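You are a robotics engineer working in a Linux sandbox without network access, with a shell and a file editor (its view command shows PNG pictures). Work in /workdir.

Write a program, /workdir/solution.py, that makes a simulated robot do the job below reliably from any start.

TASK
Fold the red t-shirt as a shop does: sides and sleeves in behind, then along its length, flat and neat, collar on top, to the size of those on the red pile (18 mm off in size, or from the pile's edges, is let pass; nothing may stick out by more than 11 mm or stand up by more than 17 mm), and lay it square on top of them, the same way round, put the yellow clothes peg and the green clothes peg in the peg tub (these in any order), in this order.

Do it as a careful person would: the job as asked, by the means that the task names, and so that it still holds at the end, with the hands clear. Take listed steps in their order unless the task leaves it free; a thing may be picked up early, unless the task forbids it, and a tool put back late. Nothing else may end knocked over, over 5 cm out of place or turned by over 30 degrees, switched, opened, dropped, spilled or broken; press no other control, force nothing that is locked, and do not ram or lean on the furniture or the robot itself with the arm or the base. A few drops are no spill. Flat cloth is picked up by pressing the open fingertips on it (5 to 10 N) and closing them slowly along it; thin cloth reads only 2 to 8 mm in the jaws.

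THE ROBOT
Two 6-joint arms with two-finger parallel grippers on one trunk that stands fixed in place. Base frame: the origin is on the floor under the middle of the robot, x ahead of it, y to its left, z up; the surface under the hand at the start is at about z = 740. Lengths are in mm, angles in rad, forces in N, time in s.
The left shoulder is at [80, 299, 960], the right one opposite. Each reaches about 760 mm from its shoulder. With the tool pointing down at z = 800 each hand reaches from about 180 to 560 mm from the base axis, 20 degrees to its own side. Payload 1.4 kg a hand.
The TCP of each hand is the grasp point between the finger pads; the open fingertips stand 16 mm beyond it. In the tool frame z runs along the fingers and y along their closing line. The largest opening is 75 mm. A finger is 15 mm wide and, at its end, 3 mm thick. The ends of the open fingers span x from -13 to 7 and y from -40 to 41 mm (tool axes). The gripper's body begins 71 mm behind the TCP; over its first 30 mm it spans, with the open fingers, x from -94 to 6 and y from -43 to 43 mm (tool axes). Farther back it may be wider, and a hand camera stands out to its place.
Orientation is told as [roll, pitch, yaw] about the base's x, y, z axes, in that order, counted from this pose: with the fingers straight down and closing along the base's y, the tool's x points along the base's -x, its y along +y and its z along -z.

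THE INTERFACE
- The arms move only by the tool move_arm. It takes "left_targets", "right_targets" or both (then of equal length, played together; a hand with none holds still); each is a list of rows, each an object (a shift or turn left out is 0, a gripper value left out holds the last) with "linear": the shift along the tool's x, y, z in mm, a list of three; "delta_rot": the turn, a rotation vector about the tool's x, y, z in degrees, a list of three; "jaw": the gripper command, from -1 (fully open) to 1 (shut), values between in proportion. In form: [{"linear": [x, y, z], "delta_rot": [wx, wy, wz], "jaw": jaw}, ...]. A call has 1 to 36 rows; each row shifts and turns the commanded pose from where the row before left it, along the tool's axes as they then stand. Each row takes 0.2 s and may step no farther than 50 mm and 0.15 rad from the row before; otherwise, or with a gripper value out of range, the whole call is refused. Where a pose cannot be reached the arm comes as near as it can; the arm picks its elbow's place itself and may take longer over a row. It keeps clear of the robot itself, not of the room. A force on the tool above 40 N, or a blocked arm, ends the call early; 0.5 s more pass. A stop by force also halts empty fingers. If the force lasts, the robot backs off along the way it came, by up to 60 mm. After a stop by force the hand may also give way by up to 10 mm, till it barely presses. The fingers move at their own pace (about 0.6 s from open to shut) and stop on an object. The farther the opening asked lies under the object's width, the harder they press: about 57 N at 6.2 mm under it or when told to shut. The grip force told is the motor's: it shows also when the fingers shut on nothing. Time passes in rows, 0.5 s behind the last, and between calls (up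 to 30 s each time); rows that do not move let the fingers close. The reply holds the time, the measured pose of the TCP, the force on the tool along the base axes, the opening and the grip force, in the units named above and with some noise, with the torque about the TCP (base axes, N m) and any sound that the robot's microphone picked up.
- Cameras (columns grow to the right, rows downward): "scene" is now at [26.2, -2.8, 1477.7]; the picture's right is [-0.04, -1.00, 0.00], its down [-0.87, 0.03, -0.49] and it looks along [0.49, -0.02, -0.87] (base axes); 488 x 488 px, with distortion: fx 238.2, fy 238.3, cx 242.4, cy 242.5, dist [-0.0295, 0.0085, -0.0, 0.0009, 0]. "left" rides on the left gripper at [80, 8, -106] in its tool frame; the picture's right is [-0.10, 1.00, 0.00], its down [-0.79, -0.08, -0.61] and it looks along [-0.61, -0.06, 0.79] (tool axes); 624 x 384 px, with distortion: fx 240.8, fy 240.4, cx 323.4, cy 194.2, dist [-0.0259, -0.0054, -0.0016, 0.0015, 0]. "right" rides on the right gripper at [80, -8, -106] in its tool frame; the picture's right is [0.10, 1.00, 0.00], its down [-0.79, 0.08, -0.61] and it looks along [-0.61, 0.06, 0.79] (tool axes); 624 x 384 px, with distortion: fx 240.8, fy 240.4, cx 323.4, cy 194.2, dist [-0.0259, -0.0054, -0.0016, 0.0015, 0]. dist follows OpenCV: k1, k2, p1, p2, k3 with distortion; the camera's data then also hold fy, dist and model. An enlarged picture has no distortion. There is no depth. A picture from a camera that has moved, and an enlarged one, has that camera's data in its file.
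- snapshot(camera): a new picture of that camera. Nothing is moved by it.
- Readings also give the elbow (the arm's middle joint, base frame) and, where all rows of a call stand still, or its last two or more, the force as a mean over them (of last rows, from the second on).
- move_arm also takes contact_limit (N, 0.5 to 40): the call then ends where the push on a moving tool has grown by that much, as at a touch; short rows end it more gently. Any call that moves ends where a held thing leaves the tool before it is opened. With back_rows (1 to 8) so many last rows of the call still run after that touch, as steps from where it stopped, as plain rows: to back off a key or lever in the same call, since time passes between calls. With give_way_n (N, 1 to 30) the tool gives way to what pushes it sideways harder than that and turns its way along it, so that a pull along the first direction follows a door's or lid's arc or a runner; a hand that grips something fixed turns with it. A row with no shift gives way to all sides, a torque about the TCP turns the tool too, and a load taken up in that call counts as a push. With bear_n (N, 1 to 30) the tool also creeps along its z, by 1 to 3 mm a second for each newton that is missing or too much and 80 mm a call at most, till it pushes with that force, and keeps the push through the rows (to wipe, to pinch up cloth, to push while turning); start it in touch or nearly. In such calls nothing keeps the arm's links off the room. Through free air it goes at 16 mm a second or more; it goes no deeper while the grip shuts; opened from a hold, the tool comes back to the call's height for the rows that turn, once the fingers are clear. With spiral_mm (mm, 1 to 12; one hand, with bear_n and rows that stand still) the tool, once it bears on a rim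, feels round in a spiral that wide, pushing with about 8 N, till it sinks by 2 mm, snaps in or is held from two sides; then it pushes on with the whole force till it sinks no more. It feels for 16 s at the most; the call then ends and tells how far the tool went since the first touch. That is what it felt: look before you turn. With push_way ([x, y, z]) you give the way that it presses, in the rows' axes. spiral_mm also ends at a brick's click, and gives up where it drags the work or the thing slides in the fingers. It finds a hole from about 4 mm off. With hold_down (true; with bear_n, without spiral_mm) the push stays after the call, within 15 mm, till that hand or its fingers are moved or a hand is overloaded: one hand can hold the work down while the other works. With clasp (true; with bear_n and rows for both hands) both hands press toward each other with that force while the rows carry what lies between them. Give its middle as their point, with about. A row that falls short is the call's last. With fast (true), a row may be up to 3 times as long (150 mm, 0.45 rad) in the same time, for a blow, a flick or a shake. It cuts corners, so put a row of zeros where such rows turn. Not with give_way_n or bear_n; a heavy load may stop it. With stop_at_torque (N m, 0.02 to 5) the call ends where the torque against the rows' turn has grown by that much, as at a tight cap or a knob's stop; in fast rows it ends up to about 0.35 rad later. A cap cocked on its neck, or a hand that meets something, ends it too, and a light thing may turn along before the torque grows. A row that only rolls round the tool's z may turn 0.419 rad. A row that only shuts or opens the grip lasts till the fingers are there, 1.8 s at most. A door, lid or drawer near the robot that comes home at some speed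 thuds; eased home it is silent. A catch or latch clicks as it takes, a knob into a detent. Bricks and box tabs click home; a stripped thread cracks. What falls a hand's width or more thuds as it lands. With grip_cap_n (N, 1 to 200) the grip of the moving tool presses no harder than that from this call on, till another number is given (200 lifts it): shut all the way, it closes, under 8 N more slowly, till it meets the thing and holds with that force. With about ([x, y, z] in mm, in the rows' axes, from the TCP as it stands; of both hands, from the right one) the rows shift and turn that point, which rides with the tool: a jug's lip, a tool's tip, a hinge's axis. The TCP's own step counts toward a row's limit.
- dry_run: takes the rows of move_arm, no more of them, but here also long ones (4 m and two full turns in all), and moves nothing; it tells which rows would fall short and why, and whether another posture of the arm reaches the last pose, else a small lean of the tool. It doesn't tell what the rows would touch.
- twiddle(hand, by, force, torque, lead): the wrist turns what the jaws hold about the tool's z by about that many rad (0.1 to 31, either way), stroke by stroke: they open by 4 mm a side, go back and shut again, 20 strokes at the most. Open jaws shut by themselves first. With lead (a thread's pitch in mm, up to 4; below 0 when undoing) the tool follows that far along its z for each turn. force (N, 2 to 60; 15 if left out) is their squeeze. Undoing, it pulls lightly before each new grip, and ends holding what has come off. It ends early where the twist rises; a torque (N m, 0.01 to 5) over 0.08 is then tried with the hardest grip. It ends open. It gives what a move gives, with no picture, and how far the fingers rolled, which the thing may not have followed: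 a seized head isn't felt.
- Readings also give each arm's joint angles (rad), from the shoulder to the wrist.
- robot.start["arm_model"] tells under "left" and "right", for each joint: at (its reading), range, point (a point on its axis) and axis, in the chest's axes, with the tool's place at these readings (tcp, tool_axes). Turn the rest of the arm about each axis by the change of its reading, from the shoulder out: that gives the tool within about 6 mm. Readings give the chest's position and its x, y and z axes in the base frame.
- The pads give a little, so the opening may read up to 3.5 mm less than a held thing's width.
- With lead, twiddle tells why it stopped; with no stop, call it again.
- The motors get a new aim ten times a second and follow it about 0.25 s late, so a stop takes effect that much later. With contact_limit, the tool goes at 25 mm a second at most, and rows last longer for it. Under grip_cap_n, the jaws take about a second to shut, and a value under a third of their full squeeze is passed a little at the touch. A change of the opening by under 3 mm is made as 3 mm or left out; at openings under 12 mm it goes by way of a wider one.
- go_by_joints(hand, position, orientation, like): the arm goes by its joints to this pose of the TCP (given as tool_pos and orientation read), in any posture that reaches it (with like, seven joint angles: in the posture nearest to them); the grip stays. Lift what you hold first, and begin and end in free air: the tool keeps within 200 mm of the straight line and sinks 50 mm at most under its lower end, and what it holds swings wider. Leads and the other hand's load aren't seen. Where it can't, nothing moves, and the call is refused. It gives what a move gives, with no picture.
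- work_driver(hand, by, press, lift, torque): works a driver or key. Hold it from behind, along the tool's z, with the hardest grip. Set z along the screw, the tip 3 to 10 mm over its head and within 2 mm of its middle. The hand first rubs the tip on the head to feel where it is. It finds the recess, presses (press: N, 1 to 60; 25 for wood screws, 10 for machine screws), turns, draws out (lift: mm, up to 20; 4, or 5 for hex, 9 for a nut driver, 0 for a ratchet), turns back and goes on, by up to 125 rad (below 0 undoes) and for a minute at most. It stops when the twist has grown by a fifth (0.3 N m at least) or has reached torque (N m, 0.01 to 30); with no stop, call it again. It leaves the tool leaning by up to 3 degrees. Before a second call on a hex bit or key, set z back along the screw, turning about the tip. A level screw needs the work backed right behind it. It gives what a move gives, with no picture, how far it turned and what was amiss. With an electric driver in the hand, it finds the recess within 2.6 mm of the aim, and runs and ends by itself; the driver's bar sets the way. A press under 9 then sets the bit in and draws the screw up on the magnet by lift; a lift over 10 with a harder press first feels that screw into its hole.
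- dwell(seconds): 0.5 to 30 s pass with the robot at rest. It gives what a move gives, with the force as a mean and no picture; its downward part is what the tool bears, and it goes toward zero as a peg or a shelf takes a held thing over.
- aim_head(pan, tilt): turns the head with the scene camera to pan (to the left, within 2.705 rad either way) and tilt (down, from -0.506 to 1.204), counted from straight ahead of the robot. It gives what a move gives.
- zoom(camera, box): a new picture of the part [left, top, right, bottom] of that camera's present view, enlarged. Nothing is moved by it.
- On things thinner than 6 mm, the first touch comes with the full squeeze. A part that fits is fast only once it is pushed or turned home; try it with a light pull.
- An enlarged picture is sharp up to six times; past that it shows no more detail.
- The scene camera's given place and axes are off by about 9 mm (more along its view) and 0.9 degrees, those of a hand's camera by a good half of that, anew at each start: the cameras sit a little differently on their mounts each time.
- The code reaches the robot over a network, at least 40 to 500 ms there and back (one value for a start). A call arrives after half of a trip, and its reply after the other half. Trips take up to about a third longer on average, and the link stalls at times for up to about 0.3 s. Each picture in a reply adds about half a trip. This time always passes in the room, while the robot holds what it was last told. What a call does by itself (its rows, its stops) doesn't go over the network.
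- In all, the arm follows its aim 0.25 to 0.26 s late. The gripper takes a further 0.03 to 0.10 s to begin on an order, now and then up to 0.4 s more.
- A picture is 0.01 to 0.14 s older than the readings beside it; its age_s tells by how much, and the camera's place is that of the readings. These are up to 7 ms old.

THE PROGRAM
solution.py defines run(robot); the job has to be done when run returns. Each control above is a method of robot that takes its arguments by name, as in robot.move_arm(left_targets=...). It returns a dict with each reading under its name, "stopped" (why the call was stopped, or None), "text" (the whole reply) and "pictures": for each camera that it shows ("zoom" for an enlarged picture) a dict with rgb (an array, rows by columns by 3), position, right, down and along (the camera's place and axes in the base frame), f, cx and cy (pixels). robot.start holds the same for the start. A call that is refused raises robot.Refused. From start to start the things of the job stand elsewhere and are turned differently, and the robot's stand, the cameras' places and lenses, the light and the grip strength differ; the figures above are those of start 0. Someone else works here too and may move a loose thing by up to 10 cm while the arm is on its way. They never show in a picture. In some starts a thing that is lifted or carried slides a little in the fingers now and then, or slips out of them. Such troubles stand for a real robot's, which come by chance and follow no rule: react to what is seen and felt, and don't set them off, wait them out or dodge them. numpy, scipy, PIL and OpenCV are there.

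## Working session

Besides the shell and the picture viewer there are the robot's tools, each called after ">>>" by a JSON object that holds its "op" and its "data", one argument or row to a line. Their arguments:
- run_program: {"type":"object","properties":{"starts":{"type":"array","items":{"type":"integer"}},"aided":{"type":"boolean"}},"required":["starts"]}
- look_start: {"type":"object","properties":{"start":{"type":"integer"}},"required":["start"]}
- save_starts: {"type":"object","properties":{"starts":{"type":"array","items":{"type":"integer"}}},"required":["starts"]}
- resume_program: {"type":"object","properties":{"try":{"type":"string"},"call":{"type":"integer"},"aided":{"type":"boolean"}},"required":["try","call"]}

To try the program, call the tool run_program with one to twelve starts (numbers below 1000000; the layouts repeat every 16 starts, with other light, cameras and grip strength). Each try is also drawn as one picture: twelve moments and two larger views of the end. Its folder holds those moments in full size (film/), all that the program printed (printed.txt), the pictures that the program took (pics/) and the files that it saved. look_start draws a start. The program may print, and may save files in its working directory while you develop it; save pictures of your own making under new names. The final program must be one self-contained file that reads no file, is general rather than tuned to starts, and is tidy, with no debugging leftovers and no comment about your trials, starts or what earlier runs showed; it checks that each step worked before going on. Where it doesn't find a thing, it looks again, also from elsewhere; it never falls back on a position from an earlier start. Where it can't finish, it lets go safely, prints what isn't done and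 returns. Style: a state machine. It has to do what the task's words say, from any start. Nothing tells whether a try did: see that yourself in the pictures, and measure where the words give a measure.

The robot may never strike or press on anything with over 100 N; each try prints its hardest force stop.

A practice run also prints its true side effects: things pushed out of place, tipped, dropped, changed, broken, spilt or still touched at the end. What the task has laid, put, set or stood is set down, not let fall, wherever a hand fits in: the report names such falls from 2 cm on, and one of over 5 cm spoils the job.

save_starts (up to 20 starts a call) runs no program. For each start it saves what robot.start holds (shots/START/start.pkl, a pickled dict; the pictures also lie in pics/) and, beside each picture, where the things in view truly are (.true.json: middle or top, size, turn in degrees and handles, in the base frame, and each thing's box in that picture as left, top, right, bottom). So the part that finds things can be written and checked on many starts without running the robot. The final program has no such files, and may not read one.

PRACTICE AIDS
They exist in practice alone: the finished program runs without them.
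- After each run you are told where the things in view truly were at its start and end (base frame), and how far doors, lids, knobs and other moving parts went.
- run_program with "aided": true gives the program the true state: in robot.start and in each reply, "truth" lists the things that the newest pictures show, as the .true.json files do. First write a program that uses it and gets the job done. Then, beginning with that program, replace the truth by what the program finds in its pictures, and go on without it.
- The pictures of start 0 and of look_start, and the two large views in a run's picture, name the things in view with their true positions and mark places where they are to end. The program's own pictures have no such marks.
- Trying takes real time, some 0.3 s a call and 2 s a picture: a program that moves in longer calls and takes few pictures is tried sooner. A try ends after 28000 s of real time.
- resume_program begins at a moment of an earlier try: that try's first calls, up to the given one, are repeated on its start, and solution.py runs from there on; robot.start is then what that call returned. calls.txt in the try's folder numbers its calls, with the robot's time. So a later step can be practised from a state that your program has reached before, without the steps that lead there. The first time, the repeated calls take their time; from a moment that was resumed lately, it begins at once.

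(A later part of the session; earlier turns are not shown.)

```bash
cd /workdir && cat dev/p1_core.py
```

```text
"""Folds the red t-shirt, lays it on the pile, then puts the two clothes pegs in the tub."""
from itertools import islice, product

import cv2
import numpy as np
from scipy.optimize import least_squares
from scipy.spatial import cKDTree
from scipy.spatial.transform import Rotation

# Lengths are in mm, angles in rad, forces in N.
TABLE = 740.0
CLOTH = TABLE + 2.5
SIDES = ("left", "right")
UP = np.array([0.0, 0.0, 1.0])


class Trouble(Exception):
    """A step did not work."""


# ---------------------------------------------------------------- geometry

def unit(v):
    v = np.asarray(v, float)
    return v / np.linalg.norm(v)


def heading(angle):
    return np.array([np.cos(angle), np.sin(angle)])


def bearing(v):
    return float(np.arctan2(v[1], v[0]))


def wrap(angle):
    return (angle + np.pi) % (2 * np.pi) - np.pi


def at(xy, z):
    return np.array([xy[0], xy[1], z], float)


def skew(a):
    return np.array([[0, -a[2], a[1]], [a[2], 0, -a[0]], [-a[1], a[0], 0]], float)


def turn(vector):
    return cv2.Rodrigues(np.asarray(vector, float))[0]


def turn_vector(matrix):
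    return Rotation.from_matrix(matrix).as_rotvec()


def dot(a, b):
    return (a * b).sum(axis=-1)


def cross(a, b):
    return a[..., [1, 2, 0]] * b[..., [2, 0, 1]] - a[..., [2, 0, 1]] * b[..., [1, 2, 0]]


def attitude(yaw, pitch=0.0, lean=0.0):
    """Tool axes: the hand camera faces `yaw`; the fingers are tipped that way by `pitch`, and to its left by `lean`."""
    return turn([0, 0, yaw]) @ turn([lean, 0, 0]) @ turn([0, -pitch, 0]) @ np.diag([-1.0, 1.0, -1.0])


def blend(a, b, t):
    """The pose at fraction t of the way from pose a to pose b."""
    return a[0] + t * (b[0] - a[0]), a[1] @ turn(t * turn_vector(a[1].T @ b[1]))


def stride(a, b):
    return np.linalg.norm(b[0] - a[0]), np.linalg.norm(turn_vector(a[1].T @ b[1]))


class Frame:
    """A place and a direction on the table; u runs along the direction and v to its left."""

    def __init__(self, origin, angle):
        self.origin, self.angle = np.array(origin[:2], float), float(angle)
        self.axes = np.array([heading(angle), heading(angle + np.pi / 2)])

    def world(self, uv):
        return np.asarray(uv, float) @ self.axes + self.origin

    def local(self, xy):
        return (np.asarray(xy, float)[..., :2] - self.origin) @ self.axes.T


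# ---------------------------------------------------------------- arms

JOINTS = [0, 1, 3, 4, 5, 6]
FRICTION = np.radians([0.4, 0.3, 0.92, 0.95, 0.78, 0.74])
SHOULDER_FRICTION = np.radians([0, 0.12, 0, 0, 0, 0])
STIFFNESS = np.array([80.0, 80.0, 80.0, 10.0, 10.0, 10.0])
FLEX = np.array([0.06, 0.15, 0.55])
TIP = np.array([0.0, 0.0, 16.0])
OPEN = 75.0
PLATE = np.array([165.0, 838.0])
HAND_PARTS = np.array([[80, 0, -106, 23], [6, 62, -75, 8], [6, -62, -75, 8], [-94, 62, -75, 8], [-94, -62, -75, 8]])
HAND_BULK = np.array([[-44, 0, -150, 43], [-44, 0, -120, 24], [0, 0, -110, 14], [40, 0, -108, 14], [80, 0, -106, 16],
                      [-16, 0, -45, 15], [-5, 0, 0, 15]] + [[x, y, -85, 15] for x in (-75, -44, -13) for y in (-42, 0, 42)])
SHOULDER_OUT, UPPER_ARM, FOREARM, FOREARM_BENT, WRIST, HAND, HAND_BENT = 20.0, 264.0, 252.3, 0.2404, 74.0, 182.4, 44.0


class Arm:
    """One arm: its joints as read and as commanded, and how its true pose differs from the readings."""

    def __init__(self, side, start):
        model = start["arm_model"][side]
        chest = np.array(start["chest position"])
        self.side = side
        self.zero = np.array(model["at"])[JOINTS]
        self.points = np.array(model["point"])[JOINTS] + chest
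        self.axes = np.array([unit(model["axis"][j]) for j in JOINTS])
        self.skews = [(skew(a), skew(a) @ skew(a)) for a in self.axes]
        self.limits = np.array(model["range"])[JOINTS] + [0.07, -0.07]
        self.limits[2, 0] = FOREARM_BENT + 0.3
        self.tcp = np.array(model["tcp"]) + chest
        self.tool = Rotation.from_matrix(np.array(model["tool_axes"]).T).as_matrix()
        self.base = self.points[0, :2]
        self.offset, self.flex = np.zeros(6), FLEX.copy()
        picture = start["pictures"][side]
        self.eye = self.tool.T @ (picture["position"] - self.tcp)
        self.eye_axes = self.tool.T @ camera_axes(picture)
        self.read(start)
        self.rest()

    def read(self, reply):
        self.joints = np.array(reply[self.side + "_joint angles"])[JOINTS]
        self.width = reply[self.side + "_width"]
        self.force = np.array(reply[self.side + "_wrist_force"])

    def rest(self):
        """Takes the arm's present readings for what it was last told."""
        self.aim, self.command = self.joints, self.chain(self.joints)[:2]

    def chain(self, q):
        """TCP, tool axes, joint points and joint axes of the rigid arm."""
        spin, shift = np.eye(3), np.zeros(3)
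        points, axes = np.empty((6, 3)), np.empty((6, 3))
        for j, angle in enumerate(q - self.zero):
            points[j], axes[j] = spin @ self.points[j] + shift, spin @ self.axes[j]
            spin = spin @ (np.eye(3) + np.sin(angle) * self.skews[j][0] + (1 - np.cos(angle)) * self.skews[j][1])
            shift = points[j] - spin @ self.points[j]
        return spin @ self.tcp + shift, spin @ self.tool, points, axes

    def unchain(self, point, tools):
        """Elbow-up joint angles of the rigid arm that put the fingertips at a point, for each of some attitudes."""
        x, z, sign = tools[..., 0], tools[..., 2], self.axes[0, 2]
        wrist = point - HAND_BENT * x - HAND * z - at(self.base, self.points[1, 2])
        facing = np.arctan2(wrist[:, 1], wrist[:, 0])
        out = np.c_[np.cos(facing), np.sin(facing), np.zeros(len(x))]
        tilt = np.arctan2(dot(z, out), -z[:, 2])
        level = -np.cos(tilt)[:, None] * out - np.sin(tilt)[:, None] * UP
        far, high = dot(wrist, out) - SHOULDER_OUT - WRIST * np.sin(tilt), wrist[:, 2] + WRIST * np.cos(tilt)
        elbow = np.arccos(np.clip((far ** 2 + high ** 2 - UPPER_ARM ** 2 - FOREARM ** 2)
                                  / (2 * UPPER_ARM * FOREARM), -1, 1))
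        shoulder = np.arctan2(far, high) - np.arctan2(FOREARM * np.sin(elbow), UPPER_ARM + FOREARM * np.cos(elbow))
        return np.c_[sign * facing, shoulder, elbow + FOREARM_BENT, np.pi - tilt - shoulder - elbow - FOREARM_BENT,
                     np.pi / 2 - sign * np.arcsin(dot(z, cross(UP, out))),
                     sign * np.arctan2(dot(x, cross(z, level)), dot(x, level))]

    def weight(self, q):
        """Torque of the arm's own weight about the shoulder, elbow and wrist, in N m."""
        tcp, tool, points, axes = self.chain(q)
        centres = np.array([(points[1] + points[2]) / 2, (points[2] + points[3]) / 2, points[3], points[4],
                            tcp + tool @ [-35, 0, -100]])
        masses = np.array([1.2, 1.0, 0.45, 0.4, 0.8]) * 9.81e-3
        return np.array([masses[j - 1:] @ cross(centres[j - 1:] - points[j], -UP) @ axes[j] for j in (1, 2, 3)])

    def bend(self, q):
        """True joint angles less the read ones."""
        return self.offset + np.radians(np.r_[0, self.flex * self.weight(q), 0, 0])

    def friction(self, q):
        """How far a turning joint trails its command."""
        return FRICTION + SHOULDER_FRICTION * abs(self.weight(q)[0])

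    def give(self, q, force):
        """How far the soft joints must be commanded beyond q for the fingertips to press with a force."""
        tcp, tool, points, axes = self.chain(q)
        return cross(axes, tcp + tool @ TIP - points) @ force / 1000 / STIFFNESS

    def clears_plate(self, q):
        """Whether the hand's camera and body, commanded to q, stay off the robot's base plate."""
        tcp, tool = self.chain(q)[:2]
        gaps = (tcp + HAND_PARTS[:, :3] @ tool.T)[:, [0, 2]] - PLATE
        return bool((gaps.max(axis=1) > HAND_PARTS[:, 3]).all())

    def bulk(self, q):
        """Balls (centre and radius) that fill the arm and its hand."""
        tcp, tool, points, _ = self.chain(q)
        links = np.vstack([np.linspace(points[j], points[j + 1], count) for j, count in ((1, 9), (2, 9), (3, 3))])
        return np.vstack([np.c_[links, np.full(len(links), 46)], np.c_[tcp + HAND_BULK[:, :3] @ tool.T, HAND_BULK[:, 3]]])

    def pose(self, q=None):
        """True pose of the point between the fingertips, at the present joint readings unless others are given."""
        q = self.joints if q is None else q
        tcp, tool = self.chain(q + self.bend(q))[:2]
        return tcp + tool @ TIP, tool

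    def goal(self):
        return self.pose(self.aim)

    def outward(self, point):
        return bearing(point[:2] - self.base)

    def solve(self, pose, yield_by=0.0):
        """Joint readings that bring the fingertips to a pose, or None.

        The hand tips outward or inward as far as reaching the point needs, by yield_by at most.
        """
        point, tool = pose
        axis = at(heading(self.outward(point) - np.pi / 2), 0)
        tips = np.outer(np.arange(0, yield_by + 0.01, 0.015), [1, -1]).ravel()[1:]
        angles = self.unchain(point, Rotation.from_rotvec(tips[:, None] * axis).as_matrix() @ tool)
        chosen = angles[0]
        for _ in range(2):
            readings = angles - self.bend(chosen)
            good = ((readings > self.limits[:, 0]) & (readings < self.limits[:, 1])).all(axis=1)
            good &= angles[:, 2] > self.limits[2, 0]
            if not good.any():
                return None
            chosen = readings[np.argmax(good)]
        return chosen

    def reach(self, pose, yield_by=0.0):
        q = self.solve(pose, yield_by)
        if q is None:
            raise Trouble(f"the {self.side} hand cannot reach {np.round(pose[0])}")
        return q


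def clearance(balls, others):
    return float((np.linalg.norm(balls[:, None, :3] - others[:, :3], axis=2) - balls[:, 3:] - others[:, 3]).min())


class Body:
    """Moves the arms along true poses, making up for the joints' friction."""

    def __init__(self, robot):
        self.robot = robot
        self.arms = {side: Arm(side, robot.start) for side in SIDES}

    def take(self, reply):
        for arm in self.arms.values():
            arm.read(reply)
        return reply

    def wait(self, seconds):
        return self.take(self.robot.dwell(seconds=seconds))

    def allows(self, goals):
        """Whether the hands can be at poses together without meeting each other or the robot."""
        targets = {}
        for side, goal in goals.items():
            arm = self.arms[side]
            q = arm.solve(goal)
            if q is None:
                return False
            targets[side + "_targets"] = [step_row(arm.command, arm.chain(q)[:2])]
        return "fall short" not in self.robot.dry_run(**targets)["text"]

    def send(self, tracks, widths=None, **options):
        """Commands joint tracks of equal length as rows, with an opening for each row if given."""
        poses = {s: [self.arms[s].command] + [self.arms[s].chain(q)[:2] for q in tracks[s]] for s in tracks}
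        rows, reached = {s: [] for s in tracks}, {s: [] for s in tracks}
        for i in range(len(next(iter(tracks.values())))):
            strides = [stride(poses[s][i], poses[s][i + 1]) for s in tracks]
            parts = int(max(max(length / 49, angle / 0.147) for length, angle in strides)) + 1
            for s in tracks:
                before = poses[s][i]
                for k in range(1, parts + 1):
                    after = blend(poses[s][i], poses[s][i + 1], k / parts)
                    row = step_row(before, after)
                    if widths and s in widths:
                        row["jaw"] = jaw(widths[s][i])
                    rows[s].append(row)
                    reached[s].append(after)
                    before = after
        total = len(next(iter(rows.values())))
        for first in range(0, total, 36):
            targets = {s + "_targets": rows[s][first:first + 36] for s in tracks}
            verdict = self.robot.dry_run(**targets)["text"]
            if "fall short" in verdict:
                if first:
                    for s in tracks:
                        self.arms[s].aim = self.arms[s].joints
                raise Trouble(verdict)
            reply = self.take(self.robot.move_arm(**targets, **options))
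            for s in tracks:
                self.arms[s].command = reached[s][min(first + 36, total) - 1]
            if reply["stopped"] or "out of reach" in reply["text"]:
                for s in tracks:
                    self.arms[s].rest()
                raise Trouble(reply["stopped"] or "a hand could not go all the way")
        return reply

    def run(self, tracks, widths=None, settle=True, **options):
        """Runs joint tracks, each joint commanded ahead by its friction for as long as it turns."""
        commands = {}
        for side, track in tracks.items():
            arm = self.arms[side]
            steps = np.diff([arm.joints] + list(track), axis=0)
            commands[side] = [q + arm.friction(q) * np.clip(step / 0.003, -1, 1) for q, step in zip(track, steps)]
            commands[side] += [commands[side][-1], track[-1]] if settle else [track[-1]]
        reply = self.send(commands, {s: list(w) + [w[-1]] * 2 for s, w in (widths or {}).items()}, **options)
        for side, track in tracks.items():
            self.arms[side].aim = track[-1]
        return reply

    def follow(self, paths, widths=None, yield_by=1.8, **options):
        """Takes the fingertips through poses, one a row. Where a pose is out of reach, the attitude gives."""
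        tracks = {s: [self.arms[s].reach(pose, yield_by) for pose in paths[s]] for s in paths}
        return self.run(tracks, widths, **options)

    def glide(self, goals, step=25.0, widths=None, **options):
        """Straight lines to poses."""
        starts = {side: self.arms[side].goal() for side in goals}
        strides = [stride(starts[side], goals[side]) for side in goals]
        count = int(max(max(length / step, angle / 0.09) for length, angle in strides)) + 1
        paths = {s: [blend(starts[s], goals[s], (i + 1) / count) for i in range(count)] for s in goals}
        return self.follow(paths, {s: [w] * count for s, w in (widths or {}).items()}, **options)

    def travel(self, goals, widths=None, **options):
        """Goes through free air by the joints, arching where the hand would dip on the way."""
        ends, count = {}, 1
        for side, goal in goals.items():
            arm = self.arms[side]
            ends[side] = arm.reach(goal, 1.0)
            length, angle = stride(arm.goal(), goal)
            count = max(count, int(max(length / 38, angle / 0.11, np.abs(ends[side] - arm.aim).max() / 0.12)) + 1)
        tracks = {}
        for side, goal in goals.items():
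            arm, tracks[side] = self.arms[side], []
            floor = min(arm.goal()[0][2], goal[0][2])
            for i in range(1, count + 1):
                q = arm.aim + (ends[side] - arm.aim) * i / count
< truncated lines 342-401 >
...32)
        return cv2.remap(self.rgb, pixels[..., 0], pixels[..., 1], cv2.INTER_LINEAR)


def channels(rgb, blur=0.7):
    return cv2.split(cv2.GaussianBlur(rgb.astype(np.float32), (0, 0), blur))


def is_red(rgb):
    r, g, b = channels(rgb)
    return (g < 0.62 * r) & (b < 0.62 * r) & (b > 0.45 * g) & (r > 45)


def red_edges(rgb):
    """Pixels, to a fraction, where red meets something lighter."""
    r, g, _ = channels(rgb)
    level = g - 0.65 * r
    dark = cv2.dilate((r < 70).astype(np.uint8), np.ones((3, 3))) > 0
    found = []
    for down, right in ((1, 0), (0, 1)):
        a, b = level[:level.shape[0] - down, :level.shape[1] - right], level[down:, right:]
        rows, cols = np.nonzero((a * b < 0) & (np.abs(a - b) > 5) & ~dark[:a.shape[0], :a.shape[1]])
        t = a[rows, cols] / (a[rows, cols] - b[rows, cols])
        found.append(np.c_[cols + t * right, rows + t * down])
    return np.vstack(found)


# ---------------------------------------------------------------- the shirt's pattern and calibration on it

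# u runs from the hem to the collar, v from the middle to one side.
HALF_SHIRT = np.array([[0, 182], [295, 182], [281, 220], [379, 281], [388, 274.5], [429, 206], [457, 152],
                       [487, 73], [499, 57], [488, 35]], float)
SHIRT = np.vstack([HALF_SHIRT, [[483.5, 0]], HALF_SHIRT[::-1] * [1, -1]])
PRINT = np.array([[291, -42.5], [291, 42.5], [377, 42.5], [377, -42.5]])
FINGER_ENDS = np.array([[3.2, -38.6, 16.0], [3.2, 38.6, 16.0]])


class Outline:
    """Closed lines on the table, as close points with their normals."""

    def __init__(self, polygons, keep=None):
        points, normals = [], []
        for polygon in polygons:
            for a, b in zip(polygon, np.roll(polygon, -1, axis=0)):
                count = int(np.linalg.norm(b - a) / 1.5) + 1
                points.append(a + (b - a) * (np.arange(count)[:, None] + 0.5) / count)
                normals.append(np.tile(unit(b - a)[::-1] * [1, -1], (count, 1)))
        self.points, self.normals = np.vstack(points), np.vstack(normals)
        if keep:
            kept = keep(*self.points.T)
            self.points, self.normals = self.points[kept], self.normals[kept]
        self.tree = cKDTree(self.points)


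def register(view, outline, pivot, spread, scales, start=None):
    """The shift and the turn about a pivot that make a camera see the cloth's edges on an outline.

    Returns them (mm, degrees), the number of edge pixels that fit, and the information matrix.
    """
    pixels = red_edges(view.rgb)
    x = np.zeros(6) if start is None else np.array(start, float)
    if len(pixels) < 30:
        return x, 0, np.zeros((6, 6))
    sights = view.sights(pixels) @ view.axes.T
    prior = np.diag(np.repeat(spread, 3) ** -2.0)
    for scale in scales:
        spin = turn(np.radians(x[3:]))
        place, rays = pivot + spin @ (view.place - pivot) + x[:3], sights @ spin.T
        rays = rays[rays[:, 2] < -0.15]
        spots = place + rays * ((CLOTH - place[2]) / rays[:, 2])[:, None]
        gap, nearest = outline.tree.query(spots[:, :2])
        normals = outline.normals[nearest]
        planes = np.c_[normals, -(normals * rays[:, :2]).sum(axis=1) / rays[:, 2]]
        per_mm = view.focus[0] * rays[:, 2] / (CLOTH - place[2]) / np.linalg.norm(planes, axis=1)
        errors = ((spots[:, :2] - outline.points[nearest]) * normals).sum(axis=1) * per_mm
        slopes = np.c_[planes, np.radians(cross(spots - pivot - x[:3], planes))] * per_mm[:, None]
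        weights = (gap * per_mm < 5 * scale) / (scale ** 2 + errors ** 2) / 12
        information = (slopes.T * weights) @ slopes
        x = x - np.linalg.solve(information + prior, (slopes.T * weights) @ errors + prior @ x)
    return x, int((gap * per_mm < 1.5).sum()), information


COARSE = [25, 20, 16, 12, 10, 8, 6, 5, 4, 3, 2, 2, 1.5, 1, 1, 0.8, 0.8]


def finger_pixels(pictures, expected):
    """Where the two open fingertips show in a hand camera: the tops of what stays dark in all its pictures."""
    light = np.percentile([p["rgb"].max(axis=2) for p in pictures], 75, axis=0).astype(np.float32)
    found = []
    for u, v in np.round(expected).astype(int):
        patch = cv2.resize(light[v - 30:v + 45, u - 30:u + 30], None, fx=4, fy=4, interpolation=cv2.INTER_LINEAR)
        dark = patch < (np.percentile(patch, 4) + np.median(patch[:60])) / 2
        count, labels, stats, _ = cv2.connectedComponentsWithStats(dark.astype(np.uint8))
        if count < 2:
            return expected
        rows, cols = np.nonzero(labels == 1 + np.argmax(stats[1:, cv2.CC_STAT_AREA]))
        top = rows < rows.min() + 8
        found.append([u - 30 + (cols[top].mean() - 1.5) / 4, v - 30 + (rows.min() - 2) / 4])
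    return np.array(found)


class Eyes:
    """The cameras, and the calibration that puts them and the two arms in one frame."""

    def __init__(self, body):
        self.body, self.robot = body, body.robot
        self.shift, self.spin = np.zeros(3), np.eye(3)
        self.whole = None

    def scene_view(self, picture):
        axes = camera_axes(picture)
        return View(picture, picture["position"] + axes @ self.shift, axes @ self.spin)

    def aim(self, pan, tilt):
        self.body.take(self.robot.aim_head(pan=pan, tilt=tilt))
        return self.scene()

    def scene(self):
        self.whole = self.scene_view(self.robot.snapshot(camera="scene")["pictures"]["scene"])
        return self.whole

    def close_up(self, points, margin=30.0):
        """An enlarged scene picture of the part of the table that holds some points."""
        corners = [at(p + np.array(d) * margin, z) for p in np.asarray(points, float)[:, :2]
                   for d in ((1, 1), (1, -1), (-1, 1), (-1, -1)) for z in (TABLE, TABLE + 50)]
        pixels = self.whole.project(corners)
        size = np.array(self.whole.rgb.shape[1::-1]) - 1
        half = min(max(np.ptp(pixels, axis=0).max() / 2, 42), size.min() / 2)
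        middle = np.clip((pixels.min(axis=0) + pixels.max(axis=0)) / 2, half, size - half)
        box = [int(v) for v in np.r_[middle - half, middle + half]]
        return self.scene_view(self.robot.zoom(camera="scene", box=box)["pictures"]["zoom"])

    def hand_picture(self, side):
        return self.robot.snapshot(camera=side)["pictures"][side]

    def hand_view(self, side, picture=None, joints=None):
        arm = self.body.arms[side]
        tip, tool = arm.pose(joints)
        picture = self.hand_picture(side) if picture is None else picture
        return View(picture, tip + tool @ (arm.eye - TIP), tool @ arm.eye_axes)

    def fit_scene(self, view, shirt):
        """Corrects the scene camera so that it sees the flat shirt at a given place."""
        outline = Outline([shirt.world(SHIRT), shirt.world(PRINT)])
        x, fitting, _ = register(view, outline, view.place, (10.0, 1.0), COARSE)
        given = view.axes @ self.spin.T
        self.shift = self.shift + given.T @ x[:3]
        view.place, view.axes = view.place + x[:3], turn(np.radians(x[3:])) @ view.axes
        self.spin = given.T @ view.axes
        return fitting

    def fit_mount(self, side, pictures):
        """Places a hand camera by where it sees its own open fingertips."""
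        arm = self.body.arms[side]
        view = View(pictures[0], arm.eye, arm.eye_axes)
        rays = view.sights(finger_pixels(pictures, view.project(FINGER_ENDS))) @ arm.eye_axes.T
        depths = np.linalg.lstsq(np.c_[-rays[0], rays[1]], FINGER_ENDS[1] - FINGER_ENDS[0], rcond=None)[0]
        eye = FINGER_ENDS.mean(axis=0) - (rays * depths[:, None]).mean(axis=0)
        if np.linalg.norm(eye - arm.eye) < 32:
            arm.eye = eye

    def fit_arms(self, shots, shirt):
        """Fits the joints' errors and the shirt's place to hand pictures of the flat shirt.

        shots holds (side, joint readings, picture). Returns the shirt's place and each picture's misfit in mm.
        """
        arms, seen = self.body.arms, shirt
        mounts = {side: (arm.eye.copy(), arm.eye_axes.copy()) for side, arm in arms.items()}
        spread = np.r_[[1.0, 1.5, 1.5, 2.5, 2.5, 2.5], [0.06, 0.2, 0.5], [0.6] * 3]
        spread = np.r_[spread, spread, 15.0, 15.0, 1.0]
        x, scatter = np.zeros(27), np.diag([1.8] * 3 + [0.3] * 3) ** 2
        for wide in (True, False, False):
            outline, equations = Outline([shirt.world(SHIRT), shirt.world(PRINT)]), []
            for side, joints, picture in shots:
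                arm, view = arms[side], self.hand_view(side, picture, joints)
                tip, tool = arm.pose(joints)
                starts = [np.zeros(6)] + ([np.r_[0, 0, 0, 4 * d] for d in np.vstack([np.eye(3), -np.eye(3)])] * wide)
                fits = [register(view, outline, tip, (15.0, 4.0), COARSE[0 if wide else 4:], s) for s in starts]
                change, fitting, information = max(fits, key=lambda fit: fit[1])
                _, _, points, axes = arm.chain(joints + arm.bend(joints))
                by_joint = np.c_[np.radians(cross(axes, tip - points)), axes].T
                slopes, first = np.zeros((6, 27)), 12 * SIDES.index(side)
                slopes[:, first:first + 12] = np.c_[by_joint, by_joint[:, 1:4] * arm.weight(joints),
                                                    np.vstack([np.zeros((3, 3)), tool])]
                slopes[:2, 24:26] = -np.eye(2)
                slopes[:, 26] = -np.r_[np.radians(cross(UP, tip - at(shirt.origin, 0))), UP]
                noise = np.linalg.inv(information + 1e-4 * np.eye(6)) + scatter * (1 if fitting > 150 else 100)
                equations.append((np.linalg.inv(np.linalg.cholesky(noise)), slopes, change + slopes @ x))
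            trust = np.ones(len(equations))
            for _ in range(8):
                rows = np.vstack([t * w @ s for t, (w, s, _) in zip(trust, equations)] + [np.diag(1 / spread)])
                sides = np.concatenate([t * w @ c for t, (w, _, c) in zip(trust, equations)] + [np.zeros(27)])
                x = np.linalg.lstsq(rows, sides, rcond=None)[0]
                trust = np.array([(1 + np.sum((w @ (s @ x - c)) ** 2) / 12) ** -0.5 for w, s, c in equations])
            for side, values in zip(SIDES, x[:24].reshape(2, 12)):
                arm, spin = arms[side], turn(np.radians(values[9:]))
                arm.offset, arm.flex = np.radians(values[:6]), FLEX + values[6:9]
                arm.eye, arm.eye_axes = TIP + spin @ (mounts[side][0] - TIP), spin @ mounts[side][1]
            shirt = Frame(seen.origin + x[24:26], seen.angle + np.radians(x[26]))
        return shirt, np.array([np.linalg.norm((s @ x - c)[:3]) for _, s, c in equations])


def survey_poses(arm, shirt, corner, far_corner, count):
    """Varied poses over a part of the table from which the hand's camera sees much of the shirt's outline."""
    chance = np.random.default_rng(7)
    marks = Outline([shirt.world(SHIRT), shirt.world(PRINT)]).points[::12]
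    marks = np.c_[marks, np.full(len(marks), CLOTH)]
    poses = []
    for k in range(count):
        share = np.array([k * 0.618 % 1, (k + 0.5) / count])
        point = at(corner + share * np.subtract(far_corner, corner), TABLE + (280 if k % 4 == 2 else 100))
        options = []
        for _ in range(6):
            yaw = arm.outward(point) + chance.uniform(-1.3, 1.3)
            q = arm.solve((point, attitude(yaw, *chance.uniform(-0.2, 0.2, 2))), 0.75)
            if q is not None:
                tool = arm.pose(q)[1]
                local = (marks - point - tool @ (arm.eye - TIP)) @ tool @ arm.eye_axes
                flat = local[:, :2] / np.maximum(local[:, 2:], 1)
                seen = flat[(np.abs(flat[:, 0]) < 1.2) & (flat[:, 1] > -0.72) & (flat[:, 1] < -0.05)]
                if len(seen) > 8:
                    options.append((np.linalg.det(np.cov(seen.T)) * len(seen), (point, tool)))
        if options:
            poses.append(max(options, key=lambda option: option[0])[1])
    return sorted(poses, key=lambda pose: bearing(-pose[1][:2, 0]))


def fit_pattern(view, outline, guess, reach=80, turns=0.6):
    """The frame, near a guess, in which the cloth's edges lie on a part of its outline; and the share of that seen."""
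    cell, centre = 3.0, outline.points.mean(axis=0)
    half = int(np.linalg.norm(outline.points - centre, axis=1).max() / cell) + 6
    span = np.arange(-half - int(reach / cell), half + int(reach / cell) + 1) * cell
    plan = view.plan(Frame(guess.world(centre), 0), span, span, CLOTH)
    red = is_red(plan)
    signs = (red * 1.0 - (~red & (plan[..., 0] > 90))).astype(np.float32)
    best = (-np.inf, guess)
    for angle in guess.angle + np.arange(-turns, turns + 0.01, 0.04):
        weights = np.zeros((2 * half + 1,) * 2, np.float32)
        for gap in (-12, -8, -4, 4, 8, 12):
            cells = np.round(Frame((0, 0), angle).world(outline.points - centre + gap * outline.normals) / cell)
            weights[tuple(cells.astype(int).T + half)] = np.sign(gap)
        _, score, _, (col, row) = cv2.minMaxLoc(cv2.matchTemplate(signs, weights, cv2.TM_CCORR))
        middle = guess.world(centre) + span[[row + half, col + half]]
        best = max(best, (score / np.abs(weights).sum(), Frame(middle - Frame((0, 0), angle).world(centre), angle)),
                   key=lambda fit: fit[0])
    frame, edges = best[1], view.onto(red_edges(view.rgb), CLOTH)
    if len(edges) < 30:
        return frame, 0.0
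    tree, marks, normals = cKDTree(edges), outline.points[::3], outline.normals[::3]
    for scale in (4, 3, 3, 2, 2, 2):
        gap, nearest = tree.query(frame.world(marks))
        errors = dot(frame.local(edges[nearest]) - marks, normals)
        slopes = np.c_[normals, marks[:, 0] * normals[:, 1] - marks[:, 1] * normals[:, 0]]
        weighted = slopes.T / ((1.5 * scale) ** 2 + gap ** 2) * (gap < 5 * scale)
        change = np.linalg.solve(weighted @ slopes + 1e-6 * np.eye(3), weighted @ errors)
        frame = Frame(frame.world(change[:2]), frame.angle + change[2])
    return frame, float(np.mean(gap < 5))


def find_flat_shirt(view):
    """The place of the spread shirt (origin in the middle of the hem, u toward the collar), or None."""
    cell, reach = 6.0, 60
    xs, ys = np.arange(-100, 1100, cell), np.arange(-1000, 700, cell)
    red = is_red(view.plan(Frame((0, 0), 0), xs, ys, CLOTH)).astype(np.float32)
    best = (0.0, None)
    for angle in np.radians(np.arange(-180, 180, 4)):
        shape = np.zeros((2 * reach + 1,) * 2, np.float32)
        corners = Frame((0, 0), angle).world(SHIRT - [250, 0]) / cell + reach
        cv2.fillPoly(shape, [np.round(corners[:, ::-1]).astype(np.int32)], 1.0)
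        weights = 1.5 * shape - 0.5 * cv2.dilate(shape, np.ones((9, 9)))
        _, score, _, (col, row) = cv2.minMaxLoc(cv2.matchTemplate(red, weights, cv2.TM_CCORR))
        middle = np.array([xs[row + reach], ys[col + reach]])
        best = max(best, (score / shape.sum(), Frame(middle - 250 * heading(angle), angle)), key=lambda b: b[0])
    return best[1] if best[0] > 0.7 else None
```

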